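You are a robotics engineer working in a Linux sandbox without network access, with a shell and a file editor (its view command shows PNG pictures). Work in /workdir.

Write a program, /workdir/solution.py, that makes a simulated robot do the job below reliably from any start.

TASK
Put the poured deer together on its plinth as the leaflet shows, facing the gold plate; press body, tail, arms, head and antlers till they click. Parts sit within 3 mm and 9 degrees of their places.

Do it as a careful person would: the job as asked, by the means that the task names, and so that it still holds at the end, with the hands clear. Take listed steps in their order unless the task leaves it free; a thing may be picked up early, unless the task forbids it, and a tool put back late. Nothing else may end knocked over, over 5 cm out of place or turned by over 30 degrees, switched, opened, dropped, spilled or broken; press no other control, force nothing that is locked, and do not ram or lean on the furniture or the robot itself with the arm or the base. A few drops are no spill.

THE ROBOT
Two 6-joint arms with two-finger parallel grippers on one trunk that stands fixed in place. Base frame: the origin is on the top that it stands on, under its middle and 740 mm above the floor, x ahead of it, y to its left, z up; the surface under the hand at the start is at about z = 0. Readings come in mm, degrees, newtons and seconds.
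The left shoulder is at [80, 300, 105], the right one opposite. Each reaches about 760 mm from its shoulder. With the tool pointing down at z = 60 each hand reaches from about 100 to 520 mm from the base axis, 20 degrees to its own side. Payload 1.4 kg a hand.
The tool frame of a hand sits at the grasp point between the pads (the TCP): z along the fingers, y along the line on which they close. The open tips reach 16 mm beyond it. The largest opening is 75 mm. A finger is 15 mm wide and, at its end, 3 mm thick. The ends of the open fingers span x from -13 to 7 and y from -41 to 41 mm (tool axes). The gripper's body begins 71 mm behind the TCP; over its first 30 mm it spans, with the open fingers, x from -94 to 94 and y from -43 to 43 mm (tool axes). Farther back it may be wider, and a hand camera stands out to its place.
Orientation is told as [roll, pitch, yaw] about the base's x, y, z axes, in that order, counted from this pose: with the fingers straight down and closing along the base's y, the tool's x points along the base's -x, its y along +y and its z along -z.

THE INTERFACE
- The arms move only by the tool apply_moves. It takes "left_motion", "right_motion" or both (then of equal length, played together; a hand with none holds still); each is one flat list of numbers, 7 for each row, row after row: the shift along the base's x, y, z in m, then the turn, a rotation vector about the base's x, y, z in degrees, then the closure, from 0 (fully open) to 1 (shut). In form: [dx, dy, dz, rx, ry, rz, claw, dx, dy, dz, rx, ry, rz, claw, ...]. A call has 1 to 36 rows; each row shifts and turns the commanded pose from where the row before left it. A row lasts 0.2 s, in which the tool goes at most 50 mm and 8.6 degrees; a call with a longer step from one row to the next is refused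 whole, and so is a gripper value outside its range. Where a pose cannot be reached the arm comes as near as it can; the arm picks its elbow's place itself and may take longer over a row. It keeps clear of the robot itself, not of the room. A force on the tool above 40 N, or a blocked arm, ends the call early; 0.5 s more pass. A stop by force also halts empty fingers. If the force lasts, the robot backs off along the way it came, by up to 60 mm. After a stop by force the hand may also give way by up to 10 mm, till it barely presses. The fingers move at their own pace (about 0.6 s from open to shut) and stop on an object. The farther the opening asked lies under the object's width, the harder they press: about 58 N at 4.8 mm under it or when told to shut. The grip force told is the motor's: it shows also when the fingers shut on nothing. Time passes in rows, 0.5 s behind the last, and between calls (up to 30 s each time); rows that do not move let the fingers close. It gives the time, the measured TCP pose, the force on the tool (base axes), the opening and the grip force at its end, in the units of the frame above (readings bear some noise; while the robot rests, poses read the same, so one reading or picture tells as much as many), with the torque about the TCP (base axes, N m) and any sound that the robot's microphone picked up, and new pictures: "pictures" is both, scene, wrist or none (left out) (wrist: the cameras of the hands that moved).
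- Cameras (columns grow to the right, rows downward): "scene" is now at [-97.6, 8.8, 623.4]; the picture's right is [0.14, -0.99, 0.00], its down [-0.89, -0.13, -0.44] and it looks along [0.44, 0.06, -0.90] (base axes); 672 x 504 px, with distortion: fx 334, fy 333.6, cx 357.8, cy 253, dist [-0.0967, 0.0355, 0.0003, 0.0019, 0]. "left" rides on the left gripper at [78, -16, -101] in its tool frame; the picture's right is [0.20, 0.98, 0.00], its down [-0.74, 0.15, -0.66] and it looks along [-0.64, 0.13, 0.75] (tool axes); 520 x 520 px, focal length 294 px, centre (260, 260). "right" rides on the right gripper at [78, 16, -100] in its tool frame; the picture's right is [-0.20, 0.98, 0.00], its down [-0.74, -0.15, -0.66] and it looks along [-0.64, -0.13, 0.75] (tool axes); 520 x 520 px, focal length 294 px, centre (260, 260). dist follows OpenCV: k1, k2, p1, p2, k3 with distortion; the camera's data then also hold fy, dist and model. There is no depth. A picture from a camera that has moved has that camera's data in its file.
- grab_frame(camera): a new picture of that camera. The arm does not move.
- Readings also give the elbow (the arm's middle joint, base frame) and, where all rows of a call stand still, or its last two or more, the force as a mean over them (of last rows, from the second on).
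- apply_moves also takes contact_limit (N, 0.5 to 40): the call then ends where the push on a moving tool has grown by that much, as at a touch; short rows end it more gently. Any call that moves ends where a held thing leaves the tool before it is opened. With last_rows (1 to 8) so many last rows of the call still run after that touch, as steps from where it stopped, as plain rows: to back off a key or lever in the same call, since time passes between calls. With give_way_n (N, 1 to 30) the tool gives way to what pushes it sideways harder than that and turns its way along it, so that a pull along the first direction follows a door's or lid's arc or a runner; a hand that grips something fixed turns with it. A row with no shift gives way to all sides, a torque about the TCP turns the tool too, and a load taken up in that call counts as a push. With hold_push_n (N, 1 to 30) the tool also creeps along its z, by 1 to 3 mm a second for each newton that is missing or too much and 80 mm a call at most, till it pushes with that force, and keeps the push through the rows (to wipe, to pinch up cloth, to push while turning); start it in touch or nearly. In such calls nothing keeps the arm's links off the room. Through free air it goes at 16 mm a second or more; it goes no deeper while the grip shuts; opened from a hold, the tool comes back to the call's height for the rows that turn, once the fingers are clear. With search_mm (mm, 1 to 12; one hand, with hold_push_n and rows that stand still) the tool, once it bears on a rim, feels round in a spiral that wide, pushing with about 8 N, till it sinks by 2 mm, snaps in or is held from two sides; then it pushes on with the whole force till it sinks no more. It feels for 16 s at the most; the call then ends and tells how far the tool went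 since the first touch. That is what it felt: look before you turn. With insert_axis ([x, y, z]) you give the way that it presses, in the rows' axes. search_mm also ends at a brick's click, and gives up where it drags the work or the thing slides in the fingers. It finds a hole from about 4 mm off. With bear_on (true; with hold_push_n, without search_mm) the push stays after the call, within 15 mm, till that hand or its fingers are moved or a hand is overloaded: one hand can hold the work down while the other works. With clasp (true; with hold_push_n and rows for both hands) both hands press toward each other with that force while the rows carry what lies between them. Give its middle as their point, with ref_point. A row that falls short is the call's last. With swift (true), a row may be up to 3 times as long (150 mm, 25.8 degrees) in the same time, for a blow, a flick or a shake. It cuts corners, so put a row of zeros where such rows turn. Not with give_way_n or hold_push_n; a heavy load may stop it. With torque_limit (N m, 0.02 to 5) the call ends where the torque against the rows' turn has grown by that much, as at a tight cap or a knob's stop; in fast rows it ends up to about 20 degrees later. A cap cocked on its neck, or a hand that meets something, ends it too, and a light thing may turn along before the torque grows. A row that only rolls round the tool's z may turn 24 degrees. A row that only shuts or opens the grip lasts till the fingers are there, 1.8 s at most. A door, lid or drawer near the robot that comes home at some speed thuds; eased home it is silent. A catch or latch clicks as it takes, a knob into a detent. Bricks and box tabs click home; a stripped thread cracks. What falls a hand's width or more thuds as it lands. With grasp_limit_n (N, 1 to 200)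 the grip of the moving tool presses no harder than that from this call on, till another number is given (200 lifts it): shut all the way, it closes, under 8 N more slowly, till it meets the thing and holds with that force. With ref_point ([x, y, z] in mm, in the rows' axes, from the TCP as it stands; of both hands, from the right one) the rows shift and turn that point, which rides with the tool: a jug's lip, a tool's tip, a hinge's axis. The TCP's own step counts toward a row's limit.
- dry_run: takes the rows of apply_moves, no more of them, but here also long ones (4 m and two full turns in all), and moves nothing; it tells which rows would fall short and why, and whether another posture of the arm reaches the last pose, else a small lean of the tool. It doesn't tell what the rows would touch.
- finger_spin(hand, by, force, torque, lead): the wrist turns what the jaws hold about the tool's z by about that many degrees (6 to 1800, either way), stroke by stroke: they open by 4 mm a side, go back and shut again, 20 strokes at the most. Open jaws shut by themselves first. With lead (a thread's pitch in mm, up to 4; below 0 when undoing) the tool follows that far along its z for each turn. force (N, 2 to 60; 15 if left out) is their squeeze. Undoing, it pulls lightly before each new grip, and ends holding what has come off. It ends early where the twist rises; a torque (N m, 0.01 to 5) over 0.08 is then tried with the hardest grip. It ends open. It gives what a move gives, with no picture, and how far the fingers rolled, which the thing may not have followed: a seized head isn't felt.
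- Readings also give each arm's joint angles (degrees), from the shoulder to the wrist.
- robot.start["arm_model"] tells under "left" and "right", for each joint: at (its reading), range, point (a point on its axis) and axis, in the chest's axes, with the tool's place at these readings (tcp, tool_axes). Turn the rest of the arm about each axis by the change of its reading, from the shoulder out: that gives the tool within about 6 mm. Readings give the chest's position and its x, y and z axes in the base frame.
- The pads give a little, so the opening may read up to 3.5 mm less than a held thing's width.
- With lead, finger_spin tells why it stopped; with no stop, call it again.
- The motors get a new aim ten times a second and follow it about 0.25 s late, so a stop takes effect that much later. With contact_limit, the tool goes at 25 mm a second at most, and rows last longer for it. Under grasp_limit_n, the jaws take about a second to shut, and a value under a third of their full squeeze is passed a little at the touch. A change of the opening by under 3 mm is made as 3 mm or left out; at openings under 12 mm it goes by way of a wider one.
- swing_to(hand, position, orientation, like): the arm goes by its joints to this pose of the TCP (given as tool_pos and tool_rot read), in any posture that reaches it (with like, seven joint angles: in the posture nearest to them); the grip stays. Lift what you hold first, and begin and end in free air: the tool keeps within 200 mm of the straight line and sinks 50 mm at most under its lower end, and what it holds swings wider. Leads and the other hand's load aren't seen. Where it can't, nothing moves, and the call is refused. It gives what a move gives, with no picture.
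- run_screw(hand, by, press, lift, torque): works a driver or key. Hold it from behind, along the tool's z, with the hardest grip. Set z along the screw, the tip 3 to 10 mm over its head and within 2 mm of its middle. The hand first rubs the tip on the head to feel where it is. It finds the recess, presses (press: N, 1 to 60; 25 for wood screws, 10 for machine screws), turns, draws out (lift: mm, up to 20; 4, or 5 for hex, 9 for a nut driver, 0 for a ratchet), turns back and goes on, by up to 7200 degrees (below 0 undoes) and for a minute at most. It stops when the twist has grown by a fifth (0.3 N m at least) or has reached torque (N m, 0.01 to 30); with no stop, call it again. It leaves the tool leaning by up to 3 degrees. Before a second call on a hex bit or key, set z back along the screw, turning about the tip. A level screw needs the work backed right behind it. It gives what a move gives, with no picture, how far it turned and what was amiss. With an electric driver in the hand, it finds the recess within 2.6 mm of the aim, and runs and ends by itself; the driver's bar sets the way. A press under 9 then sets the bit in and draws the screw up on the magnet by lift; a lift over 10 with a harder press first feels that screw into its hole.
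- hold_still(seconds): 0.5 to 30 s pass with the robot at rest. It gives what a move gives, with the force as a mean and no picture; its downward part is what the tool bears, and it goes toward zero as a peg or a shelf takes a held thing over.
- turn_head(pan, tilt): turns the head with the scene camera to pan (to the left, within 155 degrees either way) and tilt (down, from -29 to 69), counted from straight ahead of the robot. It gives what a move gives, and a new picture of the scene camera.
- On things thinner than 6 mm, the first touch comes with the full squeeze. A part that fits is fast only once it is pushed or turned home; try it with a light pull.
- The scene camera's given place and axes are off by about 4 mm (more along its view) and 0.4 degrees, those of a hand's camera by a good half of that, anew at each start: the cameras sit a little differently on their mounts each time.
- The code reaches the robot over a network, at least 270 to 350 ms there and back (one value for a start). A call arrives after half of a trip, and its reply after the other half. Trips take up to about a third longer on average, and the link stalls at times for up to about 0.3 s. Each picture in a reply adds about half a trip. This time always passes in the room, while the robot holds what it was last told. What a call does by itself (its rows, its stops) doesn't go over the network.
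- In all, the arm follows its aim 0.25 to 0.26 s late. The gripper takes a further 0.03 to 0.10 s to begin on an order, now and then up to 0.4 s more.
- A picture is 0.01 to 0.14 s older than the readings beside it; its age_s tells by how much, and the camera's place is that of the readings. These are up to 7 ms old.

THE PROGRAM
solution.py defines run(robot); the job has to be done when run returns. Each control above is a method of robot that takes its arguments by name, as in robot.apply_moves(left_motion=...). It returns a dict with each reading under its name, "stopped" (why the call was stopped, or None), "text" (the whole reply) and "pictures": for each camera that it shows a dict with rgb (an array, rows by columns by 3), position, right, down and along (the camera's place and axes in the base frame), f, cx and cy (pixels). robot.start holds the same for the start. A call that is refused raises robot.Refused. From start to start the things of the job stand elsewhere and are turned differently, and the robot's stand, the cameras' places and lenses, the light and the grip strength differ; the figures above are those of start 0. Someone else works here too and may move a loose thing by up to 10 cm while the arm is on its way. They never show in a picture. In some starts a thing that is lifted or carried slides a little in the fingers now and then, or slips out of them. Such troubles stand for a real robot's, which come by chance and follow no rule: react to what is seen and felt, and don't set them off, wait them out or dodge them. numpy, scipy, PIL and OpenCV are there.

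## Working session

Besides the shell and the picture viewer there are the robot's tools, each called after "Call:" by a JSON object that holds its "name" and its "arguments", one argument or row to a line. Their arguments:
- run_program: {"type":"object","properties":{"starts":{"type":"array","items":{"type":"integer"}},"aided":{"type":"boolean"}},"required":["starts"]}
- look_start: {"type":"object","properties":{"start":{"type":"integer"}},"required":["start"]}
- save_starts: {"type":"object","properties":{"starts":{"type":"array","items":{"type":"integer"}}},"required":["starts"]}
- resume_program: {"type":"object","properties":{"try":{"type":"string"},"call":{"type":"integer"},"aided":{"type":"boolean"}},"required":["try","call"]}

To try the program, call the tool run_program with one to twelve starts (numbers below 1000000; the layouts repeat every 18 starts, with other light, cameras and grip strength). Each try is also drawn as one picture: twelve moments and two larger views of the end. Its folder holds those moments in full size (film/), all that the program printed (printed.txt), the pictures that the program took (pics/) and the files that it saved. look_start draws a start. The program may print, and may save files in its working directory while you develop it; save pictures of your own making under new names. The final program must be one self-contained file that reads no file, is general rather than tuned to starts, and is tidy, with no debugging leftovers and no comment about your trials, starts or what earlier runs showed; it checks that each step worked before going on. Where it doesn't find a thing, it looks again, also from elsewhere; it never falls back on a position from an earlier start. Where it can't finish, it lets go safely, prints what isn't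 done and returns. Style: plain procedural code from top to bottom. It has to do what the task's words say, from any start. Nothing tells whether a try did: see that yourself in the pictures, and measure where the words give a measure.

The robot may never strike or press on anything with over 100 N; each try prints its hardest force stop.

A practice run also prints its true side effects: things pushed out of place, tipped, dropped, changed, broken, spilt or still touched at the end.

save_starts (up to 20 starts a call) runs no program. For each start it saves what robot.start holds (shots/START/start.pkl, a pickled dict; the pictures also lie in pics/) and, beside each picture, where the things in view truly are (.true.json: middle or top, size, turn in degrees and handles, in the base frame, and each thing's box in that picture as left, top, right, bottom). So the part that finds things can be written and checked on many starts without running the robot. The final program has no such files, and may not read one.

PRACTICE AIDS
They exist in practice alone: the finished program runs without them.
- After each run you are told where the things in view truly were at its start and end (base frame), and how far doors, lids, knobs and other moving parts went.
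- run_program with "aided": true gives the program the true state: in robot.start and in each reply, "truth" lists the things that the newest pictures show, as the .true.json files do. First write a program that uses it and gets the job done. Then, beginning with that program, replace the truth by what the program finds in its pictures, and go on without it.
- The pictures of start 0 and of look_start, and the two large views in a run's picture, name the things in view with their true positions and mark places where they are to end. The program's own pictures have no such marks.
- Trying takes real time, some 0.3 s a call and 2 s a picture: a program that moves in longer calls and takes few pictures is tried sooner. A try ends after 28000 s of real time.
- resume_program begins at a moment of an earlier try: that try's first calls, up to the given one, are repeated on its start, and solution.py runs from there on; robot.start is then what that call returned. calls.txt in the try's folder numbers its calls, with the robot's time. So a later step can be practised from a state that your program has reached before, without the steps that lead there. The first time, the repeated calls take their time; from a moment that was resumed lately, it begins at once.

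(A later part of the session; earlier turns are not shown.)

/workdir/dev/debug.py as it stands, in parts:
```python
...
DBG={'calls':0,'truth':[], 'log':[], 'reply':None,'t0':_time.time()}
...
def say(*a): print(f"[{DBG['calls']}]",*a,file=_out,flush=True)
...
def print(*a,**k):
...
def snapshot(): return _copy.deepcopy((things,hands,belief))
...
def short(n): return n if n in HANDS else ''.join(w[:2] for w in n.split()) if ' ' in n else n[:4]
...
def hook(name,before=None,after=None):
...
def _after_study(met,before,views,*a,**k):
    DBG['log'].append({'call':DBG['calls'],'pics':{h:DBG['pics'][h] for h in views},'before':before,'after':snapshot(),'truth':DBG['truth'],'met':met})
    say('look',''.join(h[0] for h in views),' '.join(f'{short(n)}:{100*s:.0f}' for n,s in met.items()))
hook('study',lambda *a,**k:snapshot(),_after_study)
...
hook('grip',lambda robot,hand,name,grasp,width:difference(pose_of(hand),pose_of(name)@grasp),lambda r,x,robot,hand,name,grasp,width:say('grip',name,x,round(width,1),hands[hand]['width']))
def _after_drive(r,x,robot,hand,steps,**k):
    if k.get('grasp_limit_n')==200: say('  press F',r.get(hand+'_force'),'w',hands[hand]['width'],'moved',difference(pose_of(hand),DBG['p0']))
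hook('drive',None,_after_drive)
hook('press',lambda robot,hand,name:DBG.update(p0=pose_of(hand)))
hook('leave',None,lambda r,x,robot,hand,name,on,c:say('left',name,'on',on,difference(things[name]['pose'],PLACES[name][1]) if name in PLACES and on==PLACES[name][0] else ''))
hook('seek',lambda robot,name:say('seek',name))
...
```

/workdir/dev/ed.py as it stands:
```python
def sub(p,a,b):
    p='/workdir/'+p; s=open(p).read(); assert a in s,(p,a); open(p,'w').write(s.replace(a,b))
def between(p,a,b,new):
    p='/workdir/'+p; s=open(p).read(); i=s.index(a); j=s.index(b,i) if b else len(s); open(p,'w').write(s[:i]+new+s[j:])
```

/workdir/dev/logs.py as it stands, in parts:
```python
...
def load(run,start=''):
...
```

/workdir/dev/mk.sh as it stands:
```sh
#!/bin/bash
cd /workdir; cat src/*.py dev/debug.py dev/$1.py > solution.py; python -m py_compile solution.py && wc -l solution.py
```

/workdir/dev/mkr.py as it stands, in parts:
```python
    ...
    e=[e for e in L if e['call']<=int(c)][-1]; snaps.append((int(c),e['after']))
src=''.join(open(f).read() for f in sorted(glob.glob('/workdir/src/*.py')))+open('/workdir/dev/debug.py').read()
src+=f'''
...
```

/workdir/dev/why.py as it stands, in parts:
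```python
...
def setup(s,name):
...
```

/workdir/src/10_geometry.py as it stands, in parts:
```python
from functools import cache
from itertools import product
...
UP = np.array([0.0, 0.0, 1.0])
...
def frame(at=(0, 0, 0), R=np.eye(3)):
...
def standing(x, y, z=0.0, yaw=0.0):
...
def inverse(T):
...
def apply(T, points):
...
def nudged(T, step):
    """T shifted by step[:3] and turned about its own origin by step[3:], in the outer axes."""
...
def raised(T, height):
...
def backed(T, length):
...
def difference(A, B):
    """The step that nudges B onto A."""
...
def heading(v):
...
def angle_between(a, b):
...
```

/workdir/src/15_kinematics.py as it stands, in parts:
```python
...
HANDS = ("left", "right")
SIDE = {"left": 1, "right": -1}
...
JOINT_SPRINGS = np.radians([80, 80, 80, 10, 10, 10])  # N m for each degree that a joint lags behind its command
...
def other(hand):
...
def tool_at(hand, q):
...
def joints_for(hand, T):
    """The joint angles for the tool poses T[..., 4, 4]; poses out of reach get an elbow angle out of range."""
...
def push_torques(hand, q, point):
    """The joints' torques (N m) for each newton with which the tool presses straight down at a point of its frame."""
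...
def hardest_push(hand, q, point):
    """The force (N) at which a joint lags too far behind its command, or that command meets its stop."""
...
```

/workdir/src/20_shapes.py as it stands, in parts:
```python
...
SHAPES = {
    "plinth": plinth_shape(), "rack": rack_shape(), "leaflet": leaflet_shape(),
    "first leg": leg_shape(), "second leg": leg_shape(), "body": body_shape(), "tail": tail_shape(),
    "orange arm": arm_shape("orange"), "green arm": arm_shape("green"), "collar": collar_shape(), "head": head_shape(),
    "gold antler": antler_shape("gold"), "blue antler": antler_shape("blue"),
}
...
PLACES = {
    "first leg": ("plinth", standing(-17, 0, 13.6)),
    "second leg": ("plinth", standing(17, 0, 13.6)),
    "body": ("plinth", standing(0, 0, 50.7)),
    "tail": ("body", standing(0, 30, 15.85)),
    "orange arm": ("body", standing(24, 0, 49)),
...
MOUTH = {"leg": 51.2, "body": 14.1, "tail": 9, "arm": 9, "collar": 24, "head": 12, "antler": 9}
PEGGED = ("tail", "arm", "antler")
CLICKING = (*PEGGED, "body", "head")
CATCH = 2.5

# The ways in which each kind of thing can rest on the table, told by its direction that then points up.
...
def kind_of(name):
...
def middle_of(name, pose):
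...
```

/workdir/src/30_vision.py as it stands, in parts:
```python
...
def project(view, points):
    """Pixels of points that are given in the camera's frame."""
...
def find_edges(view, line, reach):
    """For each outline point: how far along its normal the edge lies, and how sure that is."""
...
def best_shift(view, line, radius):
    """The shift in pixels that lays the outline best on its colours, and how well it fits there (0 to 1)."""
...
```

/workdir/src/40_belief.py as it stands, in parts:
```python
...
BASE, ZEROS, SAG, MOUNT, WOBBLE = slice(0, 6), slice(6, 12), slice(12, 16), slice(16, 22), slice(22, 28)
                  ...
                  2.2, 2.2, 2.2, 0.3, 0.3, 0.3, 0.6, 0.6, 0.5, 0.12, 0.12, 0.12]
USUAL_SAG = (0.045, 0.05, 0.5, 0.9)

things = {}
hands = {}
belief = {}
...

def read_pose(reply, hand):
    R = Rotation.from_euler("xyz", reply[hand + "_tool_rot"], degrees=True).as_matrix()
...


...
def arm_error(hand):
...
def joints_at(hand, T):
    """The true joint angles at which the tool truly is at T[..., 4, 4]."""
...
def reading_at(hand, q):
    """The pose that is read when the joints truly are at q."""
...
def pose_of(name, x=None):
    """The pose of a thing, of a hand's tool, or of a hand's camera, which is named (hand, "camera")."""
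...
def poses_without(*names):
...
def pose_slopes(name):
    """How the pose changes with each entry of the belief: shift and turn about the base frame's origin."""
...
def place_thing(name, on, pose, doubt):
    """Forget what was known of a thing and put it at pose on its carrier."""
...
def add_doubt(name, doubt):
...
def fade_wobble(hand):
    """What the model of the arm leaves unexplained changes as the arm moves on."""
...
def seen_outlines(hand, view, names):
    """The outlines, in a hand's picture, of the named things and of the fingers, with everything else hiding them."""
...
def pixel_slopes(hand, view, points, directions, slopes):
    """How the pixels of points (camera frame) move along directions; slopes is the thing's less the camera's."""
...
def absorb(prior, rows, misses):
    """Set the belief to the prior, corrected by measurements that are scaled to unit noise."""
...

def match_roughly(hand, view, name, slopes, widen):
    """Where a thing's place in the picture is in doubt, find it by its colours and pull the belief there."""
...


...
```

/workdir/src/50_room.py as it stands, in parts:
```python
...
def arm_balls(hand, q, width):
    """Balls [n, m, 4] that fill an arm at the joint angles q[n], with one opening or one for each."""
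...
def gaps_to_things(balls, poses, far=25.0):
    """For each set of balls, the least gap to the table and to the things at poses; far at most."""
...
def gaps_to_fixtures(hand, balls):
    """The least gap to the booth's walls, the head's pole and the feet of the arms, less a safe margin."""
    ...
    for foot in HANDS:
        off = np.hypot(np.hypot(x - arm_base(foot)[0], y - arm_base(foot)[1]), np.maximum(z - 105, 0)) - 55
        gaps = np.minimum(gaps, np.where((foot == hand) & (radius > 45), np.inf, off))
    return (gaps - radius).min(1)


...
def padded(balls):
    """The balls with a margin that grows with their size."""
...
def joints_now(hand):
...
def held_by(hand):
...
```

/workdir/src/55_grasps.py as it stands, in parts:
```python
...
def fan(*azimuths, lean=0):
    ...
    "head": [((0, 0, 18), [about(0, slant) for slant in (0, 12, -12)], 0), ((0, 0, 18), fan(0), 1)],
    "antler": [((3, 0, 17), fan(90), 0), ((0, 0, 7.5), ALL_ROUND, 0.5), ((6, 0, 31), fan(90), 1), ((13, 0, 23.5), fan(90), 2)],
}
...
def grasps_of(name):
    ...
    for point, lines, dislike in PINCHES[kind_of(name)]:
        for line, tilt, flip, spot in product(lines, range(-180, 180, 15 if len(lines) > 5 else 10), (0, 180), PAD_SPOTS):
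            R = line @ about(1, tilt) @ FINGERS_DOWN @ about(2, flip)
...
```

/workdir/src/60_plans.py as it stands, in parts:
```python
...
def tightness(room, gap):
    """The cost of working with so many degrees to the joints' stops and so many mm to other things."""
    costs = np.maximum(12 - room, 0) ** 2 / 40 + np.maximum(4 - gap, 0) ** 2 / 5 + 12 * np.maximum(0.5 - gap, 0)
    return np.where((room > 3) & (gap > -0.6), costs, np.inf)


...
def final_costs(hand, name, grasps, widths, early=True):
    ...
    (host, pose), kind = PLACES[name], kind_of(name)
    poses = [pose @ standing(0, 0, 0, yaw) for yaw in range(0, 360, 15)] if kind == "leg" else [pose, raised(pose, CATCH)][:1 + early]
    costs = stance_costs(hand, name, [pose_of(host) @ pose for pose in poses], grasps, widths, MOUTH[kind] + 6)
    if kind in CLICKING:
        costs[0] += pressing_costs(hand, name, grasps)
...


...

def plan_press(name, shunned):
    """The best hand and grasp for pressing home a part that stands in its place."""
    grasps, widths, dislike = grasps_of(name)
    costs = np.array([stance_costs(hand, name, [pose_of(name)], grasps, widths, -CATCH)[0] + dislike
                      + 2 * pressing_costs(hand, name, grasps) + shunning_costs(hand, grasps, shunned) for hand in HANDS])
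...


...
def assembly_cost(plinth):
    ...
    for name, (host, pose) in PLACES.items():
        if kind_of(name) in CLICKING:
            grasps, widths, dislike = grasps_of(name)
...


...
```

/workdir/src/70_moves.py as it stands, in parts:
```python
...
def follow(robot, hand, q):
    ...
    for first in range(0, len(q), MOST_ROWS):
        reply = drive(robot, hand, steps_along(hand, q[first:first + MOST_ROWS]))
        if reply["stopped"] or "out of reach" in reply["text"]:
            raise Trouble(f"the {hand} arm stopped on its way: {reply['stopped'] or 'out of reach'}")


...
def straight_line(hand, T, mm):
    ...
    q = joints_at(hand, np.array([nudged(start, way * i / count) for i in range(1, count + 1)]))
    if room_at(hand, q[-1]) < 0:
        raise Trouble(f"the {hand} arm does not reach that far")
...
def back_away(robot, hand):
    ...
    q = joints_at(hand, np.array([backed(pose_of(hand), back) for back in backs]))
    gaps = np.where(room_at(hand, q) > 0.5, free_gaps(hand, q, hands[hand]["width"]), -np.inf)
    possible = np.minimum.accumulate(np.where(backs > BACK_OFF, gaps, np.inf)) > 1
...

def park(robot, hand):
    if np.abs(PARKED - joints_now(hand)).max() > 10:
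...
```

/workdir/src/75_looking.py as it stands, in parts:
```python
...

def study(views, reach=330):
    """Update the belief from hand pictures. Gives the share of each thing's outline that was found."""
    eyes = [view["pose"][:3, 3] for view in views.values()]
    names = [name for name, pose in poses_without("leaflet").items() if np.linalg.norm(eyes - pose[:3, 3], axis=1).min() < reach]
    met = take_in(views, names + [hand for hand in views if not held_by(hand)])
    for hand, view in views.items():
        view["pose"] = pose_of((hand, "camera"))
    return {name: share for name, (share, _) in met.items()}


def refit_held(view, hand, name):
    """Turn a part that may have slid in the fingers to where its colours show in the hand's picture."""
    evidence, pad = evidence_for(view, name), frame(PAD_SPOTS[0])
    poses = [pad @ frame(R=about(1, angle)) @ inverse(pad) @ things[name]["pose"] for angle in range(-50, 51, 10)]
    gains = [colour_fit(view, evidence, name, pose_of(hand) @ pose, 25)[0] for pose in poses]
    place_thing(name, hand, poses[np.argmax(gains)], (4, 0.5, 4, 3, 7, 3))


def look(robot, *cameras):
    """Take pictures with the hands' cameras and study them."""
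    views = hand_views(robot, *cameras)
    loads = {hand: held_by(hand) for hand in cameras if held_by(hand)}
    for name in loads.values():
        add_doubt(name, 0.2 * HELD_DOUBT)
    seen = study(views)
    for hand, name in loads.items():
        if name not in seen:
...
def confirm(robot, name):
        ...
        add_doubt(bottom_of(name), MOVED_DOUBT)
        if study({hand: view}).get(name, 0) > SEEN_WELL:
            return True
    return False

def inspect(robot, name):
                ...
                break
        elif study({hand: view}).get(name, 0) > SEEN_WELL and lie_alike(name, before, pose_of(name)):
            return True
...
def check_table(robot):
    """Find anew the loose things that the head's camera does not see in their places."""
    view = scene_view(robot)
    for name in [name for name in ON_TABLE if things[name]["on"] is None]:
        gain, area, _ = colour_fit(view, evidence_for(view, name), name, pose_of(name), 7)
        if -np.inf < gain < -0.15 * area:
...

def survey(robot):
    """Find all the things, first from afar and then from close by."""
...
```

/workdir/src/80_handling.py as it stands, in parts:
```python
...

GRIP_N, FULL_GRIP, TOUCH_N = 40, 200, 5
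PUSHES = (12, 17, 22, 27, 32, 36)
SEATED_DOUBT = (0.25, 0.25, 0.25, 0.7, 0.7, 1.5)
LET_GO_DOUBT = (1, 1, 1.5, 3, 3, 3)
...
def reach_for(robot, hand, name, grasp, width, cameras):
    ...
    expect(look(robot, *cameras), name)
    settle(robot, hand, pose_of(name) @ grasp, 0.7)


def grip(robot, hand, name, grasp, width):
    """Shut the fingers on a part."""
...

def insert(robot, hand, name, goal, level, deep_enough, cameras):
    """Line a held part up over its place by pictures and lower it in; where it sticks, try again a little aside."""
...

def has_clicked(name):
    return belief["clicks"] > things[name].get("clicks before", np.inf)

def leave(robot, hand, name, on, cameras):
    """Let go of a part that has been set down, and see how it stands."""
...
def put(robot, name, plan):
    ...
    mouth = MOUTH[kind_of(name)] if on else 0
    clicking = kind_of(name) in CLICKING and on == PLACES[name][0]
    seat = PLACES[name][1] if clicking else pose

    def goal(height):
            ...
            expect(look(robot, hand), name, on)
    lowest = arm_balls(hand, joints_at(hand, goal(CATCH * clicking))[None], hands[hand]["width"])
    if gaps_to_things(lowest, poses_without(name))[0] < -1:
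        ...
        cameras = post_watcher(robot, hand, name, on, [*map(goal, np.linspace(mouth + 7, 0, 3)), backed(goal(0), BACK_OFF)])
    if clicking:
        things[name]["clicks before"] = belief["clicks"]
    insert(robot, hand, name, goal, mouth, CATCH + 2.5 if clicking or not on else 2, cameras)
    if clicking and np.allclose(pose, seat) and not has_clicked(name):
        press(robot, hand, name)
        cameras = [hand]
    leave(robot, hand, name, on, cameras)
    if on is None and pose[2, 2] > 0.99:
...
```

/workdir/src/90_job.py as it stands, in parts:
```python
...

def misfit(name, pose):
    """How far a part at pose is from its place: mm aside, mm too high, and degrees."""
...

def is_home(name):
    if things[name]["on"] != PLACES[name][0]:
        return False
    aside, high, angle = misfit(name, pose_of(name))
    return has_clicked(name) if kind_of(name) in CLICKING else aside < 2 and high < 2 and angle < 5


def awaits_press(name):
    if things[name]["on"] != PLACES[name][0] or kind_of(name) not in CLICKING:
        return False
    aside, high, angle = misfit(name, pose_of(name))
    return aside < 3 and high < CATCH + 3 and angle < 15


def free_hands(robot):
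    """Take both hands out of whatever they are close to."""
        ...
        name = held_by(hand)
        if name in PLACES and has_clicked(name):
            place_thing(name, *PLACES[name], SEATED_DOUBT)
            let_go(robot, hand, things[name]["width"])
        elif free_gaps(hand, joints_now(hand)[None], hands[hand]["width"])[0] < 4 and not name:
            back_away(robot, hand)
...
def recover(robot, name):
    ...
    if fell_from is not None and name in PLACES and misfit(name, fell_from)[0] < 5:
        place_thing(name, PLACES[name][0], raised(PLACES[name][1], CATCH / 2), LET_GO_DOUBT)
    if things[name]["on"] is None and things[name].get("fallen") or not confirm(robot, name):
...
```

```bash
cd /workdir && cp -r src /tmp/src_before_fixes && cat > /tmp/e1.py <<'EOF'
exec(open('/workdir/dev/ed.py').read())
# ---- 1: pairs, wide searches
between('src/40_belief.py','def match_roughly(',None,'''def match_roughly(hand, view, name, slopes):
    """Where a thing's place in the picture is in doubt, find it by its colours and pull the belief there.

    Gives the share of its outline that has to be met then: more after a wide search, and None where that could mislead.
    """
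    line = seen_outlines(hand, view, [name]).get(name)
    if line is None:
        return None
    middle = line["point"].mean(0)
    A = pixel_slopes(hand, view, np.tile(middle, (2, 1)), np.eye(2), slopes)
    spread = np.sqrt(np.linalg.eigvalsh(A @ belief["cov"] @ A.T).max())
    wide = spread * middle[2] / view["focal"][0] > WIDE_SEARCH and name in things
    if wide:
        pixels = project(view, apply(inverse(pose_of((hand, "camera"))) @ pose_of(name), SHAPES[name]["corners"]))
        if np.abs(pixels / view["centre"] - 1).max() > 1.1:
            return None
    if spread > 1.5:
        shift, fit = best_shift(view, line, int(min(3 * spread + 4, 90)))
        if fit > 0.25:
            absorb((belief["mean"], belief["cov"]), [A / 2], [shift / 2])
    return 0.58 if wide else 0.45


def match_edges(views, pairs, slopes, prior):
    """Fit the belief to the edges in the pictures. Tells, for pairs of a hand and a thing, which outline points were met."""
    for reach in (7, 5, 4, 3, 2, 2):
        rows, misses, met = [], [], {}
        for hand, view in views.items():
            for name, line in seen_outlines(hand, view, [name for seer, name in pairs if seer == hand]).items():
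                offset, sure = find_edges(view, line, reach)
                weight = np.sqrt(sure / (1 + (offset / max(0.6, reach / 3)) ** 2))
                A = pixel_slopes(hand, view, line["point"], line["normal"], slopes[name] - slopes[hand, "camera"])
                A, b = A * weight[:, None], offset * weight
                # Blur makes a whole outline look a little fat or lean, which must not count as depth.
                damping = (1 - 1 / np.sqrt(1 + 0.3 ** 2 * weight @ weight)) / max(weight @ weight, 1e-9)
                rows.append(A - damping * np.outer(weight, weight @ A))
                misses.append(b - damping * weight * (weight @ b))
                met[hand, name] = (sure > 0.3) & (np.abs(offset) < 1.2)
        if not rows:
            break
        absorb(prior, rows, misses)
    return met


def take_in(views, names):
    """Update the belief from hand pictures. Gives what match_edges gives, for the named things that were found."""
    for hand in views:
        fade_wobble(hand)
    prior = belief["mean"].copy(), belief["cov"].copy()
    slopes = {name: pose_slopes(name) for name in (*names, *[(hand, "camera") for hand in views])}
    sizes = {(hand, name): len(line["pixel"]) for hand, view in views.items() for name, line in seen_outlines(hand, view, names).items()}
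    pairs = sorted(sizes, key=lambda pair: (pair[1] == "rack", -sizes[pair]))
    while True:
        needed = {(hand, name): match_roughly(hand, views[hand], name, slopes[name] - slopes[hand, "camera"]) for hand, name in pairs}
        met = match_edges(views, [pair for pair in pairs if needed[pair]], slopes, prior)
        missed = [pair for pair in met if met[pair].mean() < needed[pair]]
        if not missed:
            break
        pairs.remove(min(missed, key=lambda pair: met[pair].mean()))
        belief["mean"], belief["cov"] = prior[0].copy(), prior[1].copy()
    for name in things:
        slot = belief["slots"][name]
        things[name]["pose"] = nudged(things[name]["pose"], belief["mean"][slot])
        belief["mean"][slot] = 0
    return met
''')
sub('src/40_belief.py','USUAL_SAG = (0.045, 0.05, 0.5, 0.9)\n','USUAL_SAG = (0.045, 0.05, 0.5, 0.9)\nWIDE_SEARCH = 6\n')
sub('src/40_belief.py','''def read_pose(reply, hand):''','''def copy_of_belief():
    return deepcopy((things, hands, belief))


def return_to(copy):
    for now, then in zip((things, hands, belief), deepcopy(copy)):
        now.clear()
        now.update(then)


def read_pose(reply, hand):''')
sub('src/10_geometry.py','from functools import cache','from copy import deepcopy\nfrom functools import cache')

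between('src/75_looking.py','def study(','def refit_held(','''def study(views, reach=330):
    """Update the belief from hand pictures. Tells for each thing that was found which of its outline points were met."""
    eyes = [view["pose"][:3, 3] for view in views.values()]
    names = [name for name, pose in poses_without("leaflet").items() if np.linalg.norm(eyes - pose[:3, 3], axis=1).min() < reach]
    met = take_in(views, names + [hand for hand in views if not held_by(hand)])
    return {name: np.concatenate([hits for (_, thing), hits in met.items() if thing == name]) for _, name in met}


def study_both_ways(views, name):
    """Study pictures; a part whose back is much like its front is also tried turned round."""
    before, trials = copy_of_belief(), []
    for yaw in (0, 180) if name in ("body", "head") else (0,):
        return_to(before)
        things[name]["pose"] = things[name]["pose"] @ standing(0, 0, 0, yaw)
        seen = study(views)
        trials.append((np.sum(seen.get(name, 0) - SEEN_WELL), seen, copy_of_belief()))
    _, seen, after = max(trials, key=lambda trial: trial[0])
    return_to(after)
    return seen


def seen_well(seen, name):
    return name in seen and seen[name].mean() > SEEN_WELL


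''')
sub('src/75_looking.py','''def refit_held(view, hand, name):
    """Turn a part that may have slid in the fingers to where its colours show in the hand's picture."""
''','''def refit_held(view, hand, name):
    """Turn a part that may have slid in the fingers to where its colours show in the hand's picture."""
    view["pose"] = pose_of((hand, "camera"))
''')
sub('src/75_looking.py','''if study({hand: view}).get(name, 0) > SEEN_WELL:
            return True''','''if seen_well(study({hand: view}), name):
            return True''')
sub('src/75_looking.py','''            study({hand: view})
        if not find_in(view, name):''','''            study({hand: view})
            view["pose"] = pose_of((hand, "camera"))
        if not find_in(view, name):''')
sub('src/75_looking.py','elif study({hand: view}).get(name, 0) > SEEN_WELL and lie_alike','elif seen_well(study_both_ways({hand: view}, name), name) and lie_alike')
sub('src/75_looking.py','''def survey(robot):''','''def link_arms(robot):
    """Let both hands' cameras see one thing at the same time, which tells how the arms stand to each other."""
    for name in ("plinth", "head", "body"):
        seek(robot, name)
        for hand in HANDS:
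            def dislike(rays):
                return from_above(45)(rays) + 3 * SIDE[hand] * rays[:, 1]

            q = viewing_joints(hand, middle_of(name, pose_of(name)), 220, dislike, [name])
            if q is not None and route(hand, q) is not None:
                travel(robot, hand, q)
        views, before = hand_views(robot, *HANDS), copy_of_belief()
        if find_in(views["left"], name, 15) and len(take_in(views, [name])) == 2:
            return
        return_to(before)


def survey(robot):''')
sub('src/75_looking.py','''            view = scene_view(robot)
    for name in sorted(''','''            view = scene_view(robot)
    link_arms(robot)
    for name in sorted(''')

# ---- 3: catch per kind
sub('src/20_shapes.py','''PEGGED = ("tail", "arm", "antler")
CLICKING = (*PEGGED, "body", "head")
CATCH = 2.5
''','''CATCH = {"body": 2.5, "tail": 2.5, "arm": 2.5, "head": 7.5, "antler": 2.5}
PEGGED = ("tail", "arm", "antler")
''')
sub('src/60_plans.py','''    poses = [pose @ standing(0, 0, 0, yaw) for yaw in range(0, 360, 15)] if kind == "leg" else [pose, raised(pose, CATCH)][:1 + early]
''','''    poses = [pose @ standing(0, 0, 0, yaw) for yaw in range(0, 360 if kind == "leg" else 1, 15)]
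    if early and kind != "leg":
        poses.append(raised(pose, CATCH.get(kind, 2.5)))
''')
sub('src/60_plans.py','if kind in CLICKING:','if kind in CATCH:')
sub('src/60_plans.py','if kind_of(name) in CLICKING:','if kind_of(name) in CATCH:')
sub('src/60_plans.py','grasps, widths, -CATCH)[0]','grasps, widths, -misfit(name)[1])[0]')
sub('src/60_plans.py','''def plan_press(''','''def misfit(name, pose=None):
    """How far a part is from its place: mm aside, mm too high, and degrees."""
    pose = pose_of(name) if pose is None else pose
    step = difference(pose, pose_of(PLACES[name][0]) @ PLACES[name][1])
    angle = angle_between(pose[:3, 2], UP) if kind_of(name) == "leg" else np.linalg.norm(step[3:])
    return np.hypot(*step[:2]), step[2], angle


def plan_press(''')

# ---- 4, 5: wiggle and press
between('src/80_handling.py','def insert(','def has_clicked(','''def pressing_pose(hand, T, point, force, give=1):
    """The pose to ask for so that the tool, read at T, presses straight down at its point; with give 0, the pose then read.

    The joints are springs: to press with a force, each is told to go on by as much as that force bends it.
    """
    q = joints_for(hand, T)
    torques = push_torques(hand, q, point)
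    return tool_at(hand, q + force * (give * torques / JOINT_SPRINGS + np.r_[0, arm_error(hand)[SAG] * torques[1:5], 0]))


def lean_on(robot, hand, point, before, after, rows, **options):
    """Go from one pose and downward force to another. Gives the reply, and how far the point then lies from the pose's."""
    way = difference(after[0], before[0])
    poses = [pressing_pose(hand, nudged(before[0], share * way), point, before[1] + share * (after[1] - before[1]))
             for share in np.linspace(0, 1, rows + 1)]
    reply = drive(robot, hand, steps_through(poses), **options)
    return reply, apply(hands[hand]["read"], point) - apply(pressing_pose(hand, after[0], point, after[1], 0), point)


def wiggle(robot, hand, name):
    """Twist a part that sticks at the mouth of its hole to and fro under a light push, until it sinks."""
    start, point = hands[hand]["read"], things[name]["pose"][:3, 3]
    axis, state = frame(apply(start, point)), (start, 0)
    for twist in TWISTS:
        before, state = state, (axis @ standing(0, 0, 0, twist) @ inverse(axis) @ start, WIGGLE_N)
        reply, drift = lean_on(robot, hand, point, before, state, 3)
        if reply["stopped"]:
            return
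        if drift[2] < -2:
            break
    lean_on(robot, hand, point, state, (raised(state[0], min(drift[2], 0)), 0), 3)


def insert(robot, hand, name, goal, level, deep_enough, cameras):
    """Line a held part up over its place by pictures and lower it in; where it sticks, try again a little aside."""
    for feeler in FEELERS:
        aside = frame(pose_of(name)[:3, :2] @ feeler * (1, 1, 0))
        for _ in range(3):
            settle(robot, hand, aside @ goal(level + 3), 0.6)
            expect(look(robot, *cameras), name)
            if np.linalg.norm(difference(aside @ goal(level + 3), pose_of(hand))[:2]) < 1:
                break
        level = lower(robot, hand, lambda height: aside @ goal(height))
        if level > deep_enough:
            wiggle(robot, hand, name)
            bottom = raised(pose_of(hand), (goal(0) - pose_of(hand))[2, 3])
            level = lower(robot, hand, lambda height: raised(bottom, height))
        if level < deep_enough:
            return
        add_doubt(name, HELD_DOUBT / 2)
        add_doubt("plinth", MOVED_DOUBT / 2)
    raise Trouble(f"the {name} does not go in")


def press(robot, hand, name):
    """Press a held part straight down in its place, harder and harder, until it clicks."""
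    park(robot, other(hand))
    start, point = hands[hand]["read"], things[name]["pose"][:3, 3]
    resting = np.array(drive(robot, hand, [REST], grasp_limit_n=FULL_GRIP)[hand + "_force"])
    state, sunk = (start, 0), 0
    for force in np.unique(np.minimum(PUSHES, hardest_push(hand, joints_for(hand, start), point))):
        before, state = state, (raised(start, -sunk), force)
        reply, drift = lean_on(robot, hand, point, before, state, 5)
        if reply["stopped"]:
            return
        sunk = np.clip(sunk - drift[2], 0, CATCH[kind_of(name)] + 3)
        if has_clicked(name) or np.hypot(*drift[:2]) > 6 or np.linalg.norm(reply[hand + "_force"]) > MOST_N:
            break
    lean_on(robot, hand, point, state, (raised(start, -sunk), 2), 10)


''')
sub('src/80_handling.py','''    resting = np.array(drive(robot, hand, [REST], grasp_limit_n=FULL_GRIP)[hand + "_force"])
''','')
sub('src/80_handling.py','lean_on(robot, hand, point, before, state, 5)','lean_on(robot, hand, point, before, state, 5, grasp_limit_n=FULL_GRIP)')
sub('src/80_handling.py','''GRIP_N, FULL_GRIP, TOUCH_N = 40, 200, 5
PUSHES = (12, 17, 22, 27, 32, 36)
''','''GRIP_N, FULL_GRIP, TOUCH_N, WIGGLE_N, MOST_N = 40, 200, 5, 6, 35
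PUSHES = (12, 17, 22, 27, 31, 35, 39, 43)
TWISTS = (0, 3, 6, 2, -2, -6, -2, 3, 0)
''')
sub('src/80_handling.py','''def leave(robot''','''def sits_in_place(name):
    """Tells whether a part is so far in its place that it would stay there, at its catch if it has one."""
    aside, high, angle = misfit(name)
    return aside < 3 and high < CATCH.get(kind_of(name), 2) + 3 and angle < 15


def leave(robot''')
sub('src/80_handling.py','''    clicking = kind_of(name) in CLICKING and on == PLACES[name][0]
    seat = PLACES[name][1] if clicking else pose
''','''    catch = CATCH.get(kind_of(name), 0) if on and on == PLACES[name][0] else 0
    seat = PLACES[name][1] if catch else pose
''')
sub('src/80_handling.py','goal(CATCH * clicking)','goal(catch)')
sub('src/80_handling.py','''    if clicking:
        things[name]["clicks before"] = belief["clicks"]
    insert(robot, hand, name, goal, mouth, CATCH + 2.5 if clicking or not on else 2, cameras)
    if clicking and np.allclose(pose, seat) and not has_clicked(name):
        press(robot, hand, name)
        cameras = [hand]
''','''    if catch:
        things[name]["clicks before"] = belief["clicks"]
    insert(robot, hand, name, goal, mouth, catch + 2.2 if on else 5, cameras)
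    if catch and np.allclose(pose, seat) and not has_clicked(name):
        press(robot, hand, name)
        cameras = [hand]
        if not has_clicked(name) and not (name in look(robot, hand) and sits_in_place(name)):
            raise Trouble(f"the {name} does not go in")
''')
between('src/90_job.py','def misfit(','def free_hands(','''def is_home(name):
    if things[name]["on"] != PLACES[name][0]:
        return False
    aside, high, angle = misfit(name)
    return has_clicked(name) if kind_of(name) in CATCH else aside < 2 and high < 2 and angle < 5


def awaits_press(name):
    return things[name]["on"] == PLACES[name][0] and kind_of(name) in CATCH and sits_in_place(name)


''')
sub('src/90_job.py','''        if name in PLACES and has_clicked(name):
            place_thing(name, *PLACES[name], SEATED_DOUBT)
            let_go(robot, hand, things[name]["width"])
''','''        if name in PLACES and (has_clicked(name) or sits_in_place(name)):
            host, place = PLACES[name]
            place_thing(name, host, place if has_clicked(name) else inverse(pose_of(host)) @ pose_of(name), LET_GO_DOUBT)
            let_go(robot, hand, things[name]["width"])
''')
sub('src/90_job.py','raised(PLACES[name][1], CATCH / 2)','raised(PLACES[name][1], CATCH.get(kind_of(name), 0))')

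# debug hooks
sub('dev/debug.py',"{short(n)}:{100*s:.0f}","{short(n)}:{100*s.mean():.0f}")
sub('dev/debug.py',"""def _after_drive(r,x,robot,hand,steps,**k):
    if k.get('grasp_limit_n')==200: say('  press F',r.get(hand+'_force'),'w',hands[hand]['width'],'moved',difference(pose_of(hand),DBG['p0']))
hook('drive',None,_after_drive)
hook('press',lambda robot,hand,name:DBG.update(p0=pose_of(hand)))
""","""def _after_lean(r,x,robot,hand,point,before,after,rows,**k):
    say('  lean',round(float(after[1])),'F',r[0].get(hand+'_force'),'w',hands[hand]['width'],'drift',r[1],'moved',difference(pose_of(hand),DBG['p0']))
hook('lean_on',None,_after_lean)
for _n in ('press','wiggle'): hook(_n,lambda robot,hand,name:DBG.update(p0=pose_of(hand)))
def _after_take(met,x,views,names):
    if len(names)==1 and len(views)==2:
        DBG['log'].append({'call':DBG['calls'],'pics':{h:DBG['pics'][h] for h in views},'before':x,'after':snapshot(),'truth':DBG['truth'],'met':met})
        say('link',{k:round(v.mean(),2) for k,v in met.items()})
hook('take_in',lambda *a:snapshot(),_after_take)
""")
EOF
python /tmp/e1.py && grep -n "CLICKING\|CATCH" src/*.py && cat dev/base.py dev/logs.py
```

```text
src/20_shapes.py:90:CATCH = {"body": 2.5, "tail": 2.5, "arm": 2.5, "head": 7.5, "antler": 2.5}
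src/60_plans.py:52:        poses.append(raised(pose, CATCH.get(kind, 2.5)))
src/60_plans.py:54:    if kind in CATCH:
src/60_plans.py:224:        if kind_of(name) in CATCH:
src/80_handling.py:166:        sunk = np.clip(sunk - drift[2], 0, CATCH[kind_of(name)] + 3)
src/80_handling.py:179:    return aside < 3 and high < CATCH.get(kind_of(name), 2) + 3 and angle < 15
src/80_handling.py:199:    catch = CATCH.get(kind_of(name), 0) if on and on == PLACES[name][0] else 0
src/90_job.py:10:    return has_clicked(name) if kind_of(name) in CATCH else aside < 2 and high < 2 and angle < 5
src/90_job.py:14:    return things[name]["on"] == PLACES[name][0] and kind_of(name) in CATCH and sits_in_place(name)
src/90_job.py:53:        place_thing(name, PLACES[name][0], raised(PLACES[name][1], CATCH.get(kind_of(name), 0)), LET_GO_DOUBT)
import pickle,sys,json,time,glob,os
for f in sorted(glob.glob('/workdir/src/*.py')): exec(compile(open(f).read(),f,'exec'))
exec(open('/workdir/dev/util.py').read())
np.set_printoptions(precision=2, suppress=True, linewidth=180)
exec(open('/workdir/dev/base.py').read())
import copy
def load(run,start=''):
    d=glob.glob(f'/workdir/runs/{int(run):03d}_*{start}')[0]
    L=pickle.load(open(d+'/log.pkl','rb'))
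    return L
def restore(s):
    for a,b in zip((things,hands,belief),copy.deepcopy(s)): a.clear(); a.update(b)
def pic(e,h):
    p=dict(e['pics'][h][1]); p['rgb']=cv2.imdecode(p['rgb'],1); return p
def overlay(e,h,which='after',centre=None,half=60,size=520,draw=True):
    restore(e[which]); p=pic(e,h); v=make_view(p)
    im=p['rgb'][:,:,::-1].copy(); x0=y0=0; sc=size/520
    if centre is not None:
        c=apply(inverse(pose_of((h,'camera'))),centre); uv=project(v,c); r=int(min(260,half*v['focal'][0]/c[2]))
        x0,y0=np.clip(np.round(uv).astype(int),-100,620)-r; sc=size/(2*r)
        im=cv2.copyMakeBorder(im,400,400,400,400,0)[y0+400:y0+400+2*r,x0+400:x0+400+2*r]
    im=cv2.resize(im,(size,size),interpolation=cv2.INTER_CUBIC)
    if draw:
        for n,l in seen_outlines(h,v,[n for n in things if n!='leaflet']+list(HANDS)).items():
            for q in l['pixel']: cv2.circle(im,tuple(np.round((q-[x0,y0]+0.5)*sc-0.5).astype(int).tolist()),1 if sc>1.5 else 0,(0,255,255) if n in e['met'] else (0,0,255),-1)
    im=im[::-1,::-1].copy(); cv2.putText(im,f"{e['call']} {h}",(5,15),0,0.5,(255,255,0),1)
    return im
```

```bash
cd /workdir && cat > /tmp/e2.py <<'EOF'
exec(open('/workdir/dev/ed.py').read())
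sub('src/40_belief.py','> WIDE_SEARCH and name in things\n','> WIDE_SEARCH and name in things and things[name]["on"] != hand\n')
sub('src/80_handling.py','''        if level > deep_enough:
            wiggle''','''        if level > min(deep_enough, 5):
            wiggle''')
sub('src/80_handling.py','CATCH.get(kind_of(name), 2) + 3 and angle','CATCH.get(kind_of(name), 2) + 2.6 and angle')
EOF
python /tmp/e2.py; grep -n "collar" runs/022_start5/out.txt | head -40; python - <<'EOF'
import json
for s in range(18):
    t=json.load(open(f'/workdir/shots/{s}/pics/000_scene.true.json'))
    t=t['things'] if isinstance(t,dict) and 'things' in t else t
    print(s,' '.join(f"{x['name'][:10]}:{x['centre'][0]:.0f},{x['centre'][1]:.0f}" for x in t if any(k in x['name'] for k in ('plinth','collar','head','body','rack'))))
EOF
```

```text
13:[16] seek collar
234:[443] plan collar right to None 40.9 pad [-1.  2.  9.] tilt 44 45 5s
238:[453] !! collar: the right arm stopped on its way: out of reach
241:[462] plan collar right to None 19.9 pad [-1.  2.  9.] tilt 44 45 5s
245:[475] !! collar: the right arm stopped on its way: out of reach
248:[485] plan collar right to None 25.6 pad [-1.  2.  9.] tilt 44 45 4s
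252:[498] !! collar: the right arm stopped on its way: out of reach
255:[507] plan collar right to None 25.4 pad [-1.  2.  9.] tilt 44 45 3s
259:[516] !! collar: the right arm stopped on its way: out of reach
262:[527] plan collar right to None 29.7 pad [-1.  2.  9.] tilt 44 45 3s
266:[535] !! collar: the right arm stopped on its way: out of reach
267:[539] !! collar: no clear way for the left arm
268:[541] !! collar: no clear way for the left arm
269:[543] !! collar: no clear way for the left arm
270:[545] !! collar: no clear way for the left arm
271:[547] !! collar: no clear way for the left arm
272:[547] !! Stopping: the collar could not be brought home.
274:[549] !! Not done: collar, head, gold antler, blue antler.
0 figure pli:196,44 bell colla:494,-184 deer body:345,87 deer head:310,409 figure par:344,-90
1 figure pli:414,221 bell colla:272,-104 deer body:475,28 deer head:172,211 figure par:411,-143
2 figure pli:202,221 bell colla:409,-58 deer body:523,247 deer head:199,87 figure par:385,-264
3 figure pli:180,83 bell colla:383,-1 deer body:510,242 deer head:311,356 figure par:289,-171
4 figure pli:297,70 bell colla:158,-118 deer body:128,47 deer head:125,178 figure par:319,-150
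5 figure pli:302,137 bell colla:171,305 deer body:358,401 deer head:328,256 figure par:244,-125
6 figure pli:225,-42 bell colla:351,-142 deer body:126,112 deer head:465,358 figure par:445,-140
7 figure pli:236,231 bell colla:454,-288 deer body:403,347 deer head:406,507 figure par:279,-160
8 figure pli:371,162 bell colla:326,263 deer body:470,365 deer head:223,134 figure par:315,-25
9 figure pli:437,-113 bell colla:333,-71 deer body:136,30 deer head:387,101 figure par:363,-307
10 figure pli:204,52 bell colla:227,-96 deer body:138,209 deer head:448,387 figure par:345,-205
11 figure pli:210,224 bell colla:452,-144 deer body:450,448 deer head:431,311 figure par:463,75
12 figure pli:156,-13 bell colla:172,-237 deer body:221,177 deer head:414,275 figure par:381,-221
13 figure pli:403,187 bell colla:221,19 deer body:156,180 deer head:248,179 figure par:373,-146
14 figure pli:377,95 bell colla:169,-175 deer body:352,247 deer head:338,370 figure par:334,-180
15 figure pli:349,-62 bell colla:110,-189 deer body:276,121 deer head:178,-4 figure par:405,-248
16 figure pli:394,94 bell colla:429,-28 deer body:381,202 deer head:454,451 figure par:283,-173
17 figure pli:429,180 bell colla:313,127 deer body:251,268 deer head:484,442 figure par:329,-129
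```

```bash
cd /workdir && export OMP_NUM_THREADS=1 OPENBLAS_NUM_THREADS=1 && cat > /tmp/w5.py <<'EOF'
__name__='x'
exec(open('/workdir/dev/why.py').read())
setup(5,'collar'); name='collar'
P=pose_of(name); print(P[:3,3],heading(P[:3,0]))
G,W,D=grasps_of(name); print(len(G))
for h in HANDS:
    T=P@G
    q=np.stack([joints_at(h,S) for S in (T,raised(T,LIFT),backed(T,BACK_OFF/2),backed(T,BACK_OFF))],1)
    room=room_at(h,q); c=stance_costs(h,name,[P],G,W,LIFT)[0]
    ok=np.flatnonzero(T[:,2,2]<-0.2)
    for g in ok[np.argsort(-room[ok].min(1))[:14]]:
        b=padded(arm_balls(h,q[g],W[g]+7))
        print(h,room[g].round(0),q[g,0].round(0),'tilt',round(angle_between(T[g,:3,2],-UP)),'az',round(heading(T[g,:3,2])),'cost',c[g].round(1),gaps_to_things(b,poses_without(name)).round(0),gaps_to_fixtures(h,b).round(0))
EOF
python /tmp/w5.py; sed -n 234,240p runs/022_start5/out.txt | cut -c1-260
```

```text
[169.32 300.61   0.  ] 159.0
1006
left [7. 5. 7. 7.] [  3.  28. 122.  75.  92.  -2.] tilt 45 az 174 cost inf [-12.  -4. -11. -21.] [47. 47. 57. 67.]
left [7. 5. 7. 7.] [ -6.  28. 122.  75.  88.   2.] tilt 45 az -171 cost inf [-12.   3.  -2.  -1.] [47. 47. 57. 67.]
left [7. 4. 7. 7.] [  2.  28. 124.  73.  93.  -3.] tilt 45 az 174 cost inf [-16.  -3.  -8. -16.] [42. 42. 52. 62.]
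left [7. 4. 7. 7.] [ 11.  27. 123.  74.  97.  -7.] tilt 45 az 159 cost inf [-20. -14. -20. -21.] [42. 42. 52. 61.]
left [7. 4. 7. 7.] [ -6.  28. 124.  73.  88.   2.] tilt 45 az -171 cost inf [-16.  -1.  -6.   1.] [42. 42. 52. 62.]
left [6. 4. 7. 7.] [ 11.  27. 125.  73.  97.  -7.] tilt 45 az 159 cost inf [-20. -13. -19. -20.] [37. 37. 47. 57.]
left [6. 4. 6. 6.] [ 20.  26. 125.  72. 101. -11.] tilt 45 az 144 cost inf [-25. -19. -23. -25.] [37. 37. 46. 55.]
left [5. 3. 6. 6.] [ 20.  26. 127.  71. 101. -11.] tilt 45 az 144 cost inf [-24. -18. -24. -23.] [33. 33. 42. 51.]
left [3. 3. 6. 6.] [ -6.  12. 131.  67.  88.   3.] tilt 30 az -171 cost 3.5 [ 2. 17. 13. 14.] [34. 42. 46. 58.]
left [6. 3. 5. 5.] [-23.  26. 126.  72.  79.  11.] tilt 45 az -141 cost inf [-12.   3.  -2.   8.] [37. 37. 45. 54.]
left [6. 3. 5. 5.] [-23.  25. 128.  71.  79.  12.] tilt 45 az -141 cost inf [-16.  -1.  -6.   4.] [32. 32. 41. 50.]
left [6. 3. 6. 3.] [ 21.  41. 120.  79. 103.  -8.] tilt 60 az 144 cost inf [-44. -34. -37. -31.] [33. 33. 43. 54.]
left [5. 2. 4. 4.] [-21.  10. 134.  65.  81.  16.] tilt 30 az -141 cost inf [ 2. 17. 14. 25.] [37. 37. 43. 49.]
left [5. 2. 4. 4.] [-21.  10. 135.  64.  81.  16.] tilt 30 az -141 cost inf [-3. 12.  9. 21.] [33. 33. 39. 45.]
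right [47. 47. 47. 47.] [ 78.  42.  92. -15.  85.  -3.] tilt 60 az 84 cost inf [-28. -13. -21. -14.] [ 4.  7.  9. 16.]
right [46. 46. 47. 47.] [ 79.  44.  91. -14.  85.  -3.] tilt 60 az 84 cost inf [-31. -16. -24. -17.] [ 2.  5.  7. 13.]
right [47. 47. 47. 46.] [ 75.  45.  87. -10.  69. -13.] tilt 60 az 99 cost inf [-31. -16. -24. -17.] [12. 15. 19. 28.]
right [47. 47. 46. 46.] [ 74.  44.  88. -10.  69. -13.] tilt 60 az 99 cost inf [-28. -13. -21. -14.] [15. 18. 23. 31.]
right [43. 43. 43. 42.] [ 73.  47. 100. -40.  65.  -7.] tilt 75 az 99 cost inf [-68. -53. -64. -60.] [26. 26. 33. 37.]
right [43. 43. 42. 42.] [ 82.  44.  90. -13. 102.   7.] tilt 60 az 69 cost inf [-31. -16. -24. -17.] [-6. -6. -5. -4.]
right [42. 42. 42. 42.] [ 83.  43.  91. -13. 102.   7.] tilt 60 az 69 cost inf [-28. -13. -21. -14.] [-6. -6. -4. -5.]
right [43. 43. 42. 42.] [ 73.  46. 102. -41.  65.  -7.] tilt 75 az 99 cost inf [-65. -50. -62. -58.] [29. 29. 35. 39.]
right [43. 41. 46. 46.] [79. 49. 69. 17. 86. -4.] tilt 45 az 84 cost 6.9 [ 0. 15. 10. 20.] [1. 2. 3. 7.]
right [44. 46. 42. 41.] [ 78.  45. 104. -44.  84.  -2.] tilt 75 az 84 cost inf [-68. -53. -64. -60.] [11. 12. 15. 17.]
right [42. 42. 41. 41.] [ 83.  46. 103. -43. 104.   4.] tilt 75 az 69 cost inf [-68. -53. -64. -60.] [-10.  -7. -10. -10.]
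right [42. 42. 41. 41.] [ 83.  44. 105. -44. 104.   4.] tilt 75 az 69 cost inf [-65. -50. -62. -58.] [-10.  -7.  -9. -12.]
right [43. 46. 42. 41.] [ 78.  44. 106. -45.  84.  -2.] tilt 75 az 84 cost inf [-65. -50. -62. -58.] [13. 15. 16. 19.]
right [42. 40. 46. 46.] [79. 50. 68. 17. 86. -4.] tilt 45 az 84 cost inf [-5. 10.  5. 15.] [1. 1. 2. 5.]
[443] plan collar right to None 40.9 pad [-1.  2.  9.] tilt 44 45 5s
[448] look r head:85 coll:97 right:91
[450] look r coll:99 right:96
[453]   ~ right hand out of reach, approached as far as the arm can: row 1 (row 1: the arm would meet the other arm; short by 7.0 mm and 0.0 degrees)
[453] !! collar: the right arm stopped on its way: out of reach
[460] look l plin:97 body:91 head:100 file:80 orar:95 grar:81 sele:85 left:87
[462] look l plin:99 body:100 coll:96 grar:100 sele:100 left:83
```

```bash
cd /workdir && export OMP_NUM_THREADS=1 OPENBLAS_NUM_THREADS=1 && cat > /tmp/e3.py <<'EOF'
exec(open('/workdir/dev/ed.py').read())
sub('src/60_plans.py','''    costs = np.maximum(12 - room, 0) ** 2 / 40 + np.maximum(4 - gap, 0) ** 2 / 5 + 12 * np.maximum(0.5 - gap, 0)
    return np.where((room > 3) & (gap > -0.6), costs, np.inf)''','''    costs = np.maximum(12 - room, 0) ** 2 / 40 + 3 * np.maximum(3 - room, 0)
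    costs = costs + np.maximum(4 - gap, 0) ** 2 / 5 + 12 * np.maximum(0.5 - gap, 0)
    return np.where((room > -1) & (gap > -0.6), costs, np.inf)''')
sub('src/70_moves.py','if room_at(hand, q[-1]) < 0:','if room_at(hand, q[-1]) < -6:')
sub('src/70_moves.py','np.where(room_at(hand, q) > 0.5, free_gaps','np.where(room_at(hand, q) > -2, free_gaps')
sub('src/70_moves.py','''        reply = drive(robot, hand, steps_along(hand, q[first:first + MOST_ROWS]))
        if reply["stopped"] or "out of reach" in reply["text"]:
''','''        stretch = q[first:first + MOST_ROWS]
        reply = drive(robot, hand, steps_along(hand, stretch))
        short = np.linalg.norm(difference(reading_at(hand, stretch[-1]), hands[hand]["read"]))
        if reply["stopped"] or "out of reach" in reply["text"] and short > 4:
''')
between('src/70_moves.py','def park(',None,'''def park(robot, *arms):
    """Take arms out of the way, in an order in which they get past each other."""
    arms = [hand for hand in arms if np.abs(PARKED - joints_now(hand)).max() > 10]
    if len(arms) == 2 and route(arms[0], PARKED) is None:
        arms.reverse()
    for hand in arms:
        travel(robot, hand, PARKED)
''')
sub('src/75_looking.py','''    for hand in HANDS:
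        if not held_by(hand):
            park(robot, hand)
''','''    park(robot, *[hand for hand in HANDS if not held_by(hand)])
''')
sub('src/75_looking.py','''            for hand in HANDS:
                park(robot, hand)
''','''            park(robot, *HANDS)
''')
sub('src/90_job.py','''    for hand in HANDS:
        park(robot, hand)
    check_table''','''    park(robot, *HANDS)
    check_table''')
sub('src/90_job.py','''        for hand in HANDS:
            park(robot, hand)
''','''        park(robot, *HANDS)
''')
sub('src/50_room.py','''np.maximum(z - 105, 0)) - 55
        gaps = np.minimum(gaps, np.where((foot == hand) & (radius > 45), np.inf, off))''','''np.maximum(z - 105, 0))
        gaps = np.minimum(gaps, np.where(radius > 45, np.inf, off - 55) if foot == hand else off - 68)''')
sub('src/80_handling.py','''    settle(robot, hand, pose_of(name) @ grasp, 0.7)
''','''    settle(robot, hand, pose_of(name) @ grasp, 0.7)
    if np.linalg.norm(difference(pose_of(name) @ grasp, pose_of(hand))[:3]) > 3:
        raise Trouble(f"the {hand} hand does not get round the {name}")
''')
sub('src/55_grasps.py','''        for line, tilt, flip, spot in product(lines, range(-180, 180, 15 if len(lines) > 5 else 10), (0, 180), PAD_SPOTS):''',
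'''        tilts = np.arange(-180, 180, 7.5 if name == "collar" else 15 if len(lines) > 5 else 10)
        for line, tilt, flip, spot in product(lines, tilts, (0, 180), PAD_SPOTS):''')
sub('src/55_grasps.py','''((6, 0, 31), fan(90), 1), ((13, 0, 23.5), fan(90), 2)],''','''((6, 0, 31), fan(90), 1), ((13, 0, 23.5), fan(90), 2),
               ((0, 0, -5), fan(90), 1.5)],''')
sub('dev/stats.py','in CLICKING','in CATCH')
EOF
python /tmp/e3.py; (timeout 560 python dev/stats.py 10 5 0 1 2 3 4 6 7 > /tmp/s1.txt 2>&1 &) ; timeout 560 python dev/stats.py 8 9 11 12 13 14 15 16 17 > /tmp/s2.txt 2>&1; cat /tmp/s1.txt /tmp/s2.txt
```

```text
10 6 bo(2) R29>30|ta(10) R0>r0 R29>30|orar(9) R16> L>30|grar(11) R10> L>30|co(2) L7>7|he(0) L9>9|goan(15) R14>14|blan(16) R59> L>60^ pL30(1) 36
5 7 bo(1) L0>0|ta(3) R19>19|orar(9) L7> R>29|grar(9) R6> L>29|co(13) L30>t29 L7>7|he(0) L15>15|goan(1) R29>29|blan(13) R0>r0 L39>40 35
0 5 bo(0) L0>0|ta(0) R0>0|orar(9) L7> R>19|grar(10) R12> L>29|co(2) R7>7|he(5) L23>23|goan(1) R19>19|blan(4) L50>50 19
1 7 bo(2) L14>14|ta(10) R14>r14 L29>29|orar(12) R7> L>9|grar(9) R6> L>19|co(2) L7>7|he(4) L9>9|goan(15) L50> R>75^ pL29(1)|blan(9) R9>r9 L19>19 32
2 28->7 [ 38.   0. -22.] 4s bo(2) L14>14|ta(10) R0>r0 R29>29|orar(9) R7> L>19|grar(10) R16>85^ pL0(3)|co(7) L7>7^|he(5) L0>t0 L9>9|goan(15) R0>r0 L50>50^ pL29(1)|blan(18) R50> L>59^ pL29(1) 32
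3 15->6 [ 38.   0. -22.] 12s bo(1) L14>14|ta(2) R14>14|orar(10) R16> L>29|grar(27) L21> R>9|co(2) L0>0|he(5) L0>t0 L9>9|goan(11) R0>r0 L19>19|blan(9) R0>r0 L29>29 46
4 6 bo(1) L0>0|ta(1) R0>0|orar(9) R7> L>29|grar(10) L6> R>29|co(2) L7>7|he(3) R15>15|goan(1) R29>29|blan(14) R14>r14 R29>29 28
6 5 bo(1) L14>14|ta(2) R14>14|orar(9) L7> R>19|grar(9) R6> L>29|co(2) R7>7|he(1) L19>19|goan(1) R19>19|blan(10) R9>r9 L29>29 26
8 7 bo(0) L14>14|ta(1) L0>0|orar(14) L2> R>50^ pL9(2)|grar(11) R14> L>29|co(3) L14>14|he(0) L9>9|goan(1) L19>19|blan(10) R0>r0 L19>19 26
9 8 bo(1) R14>14|ta(1) R0>0|orar(13) R7> L>40|grar(11) L10> R>29|co(4) R22>22|he(1) R23>23|goan(1) R19>19|blan(13) R14>r14 R29>29 25
11 34->8 [ 38.   0. -22.] 8s bo(1) L14>14|ta(2) L14>14|orar(13) L16> R>40|grar(11) R14> L>29|co(8) R0>t0 L0>0|he(0) L15>15|goan(3) L29>29|blan(15) L29> R> L>29 34
12 5 bo(1) L0>0|ta(0) R0>0|orar(9) L7> R>29|grar(9) R6> L>29|co(10) R14>t14 R0>0|he(2) L9>9|goan(1) R19>19|blan(10) R0>r0 L39>39 28
13 8 bo(3) L14>14|ta(6) R27>27|orar(9) R13> L>29|grar(11) R10> L>29|co(2) L7>7|he(0) L15>15|goan(2) L29>29|blan(11) R0>r0 L29>29 21
14 7 bo(0) L14>14|ta(9) R0>r0 R29>29|orar(9) R7> L>29|grar(11) R10> L>29|co(3) L14>14|he(5) L0>t0 L15>15|goan(3) R39>39|blan(17) R50> L>59^ pL29(1) 38
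15 6 bo(3) L14>14|ta(9) R0>r0 R29>29|orar(9) R16> L>29|co(9) L37>37^|he(1) R19>19|goan(15) R0> L> R>29|blan(2) R29>29 33
16 8 bo(1) L14>14|ta(5) R22>22|orar(9) L7> R>29|grar(9) R6> L>29|co(3) L14>14|he(1) L19>19|goan(3) R39>39|blan(10) R0>r0 L39>39 25
17 9 bo(1) L14>14|ta(11) R0>r0 L14>14|orar(10) R7> L>39|grar(9) R10> L>29|co(3) L14>14|he(6) L9>t9 L15>15|goan(12) R14>r14 L29>29|blan(6) L45>45^ pL39(1) 25
```

```bash
cd /workdir && dev/mk.sh full
```

```text
2351 solution.py
```

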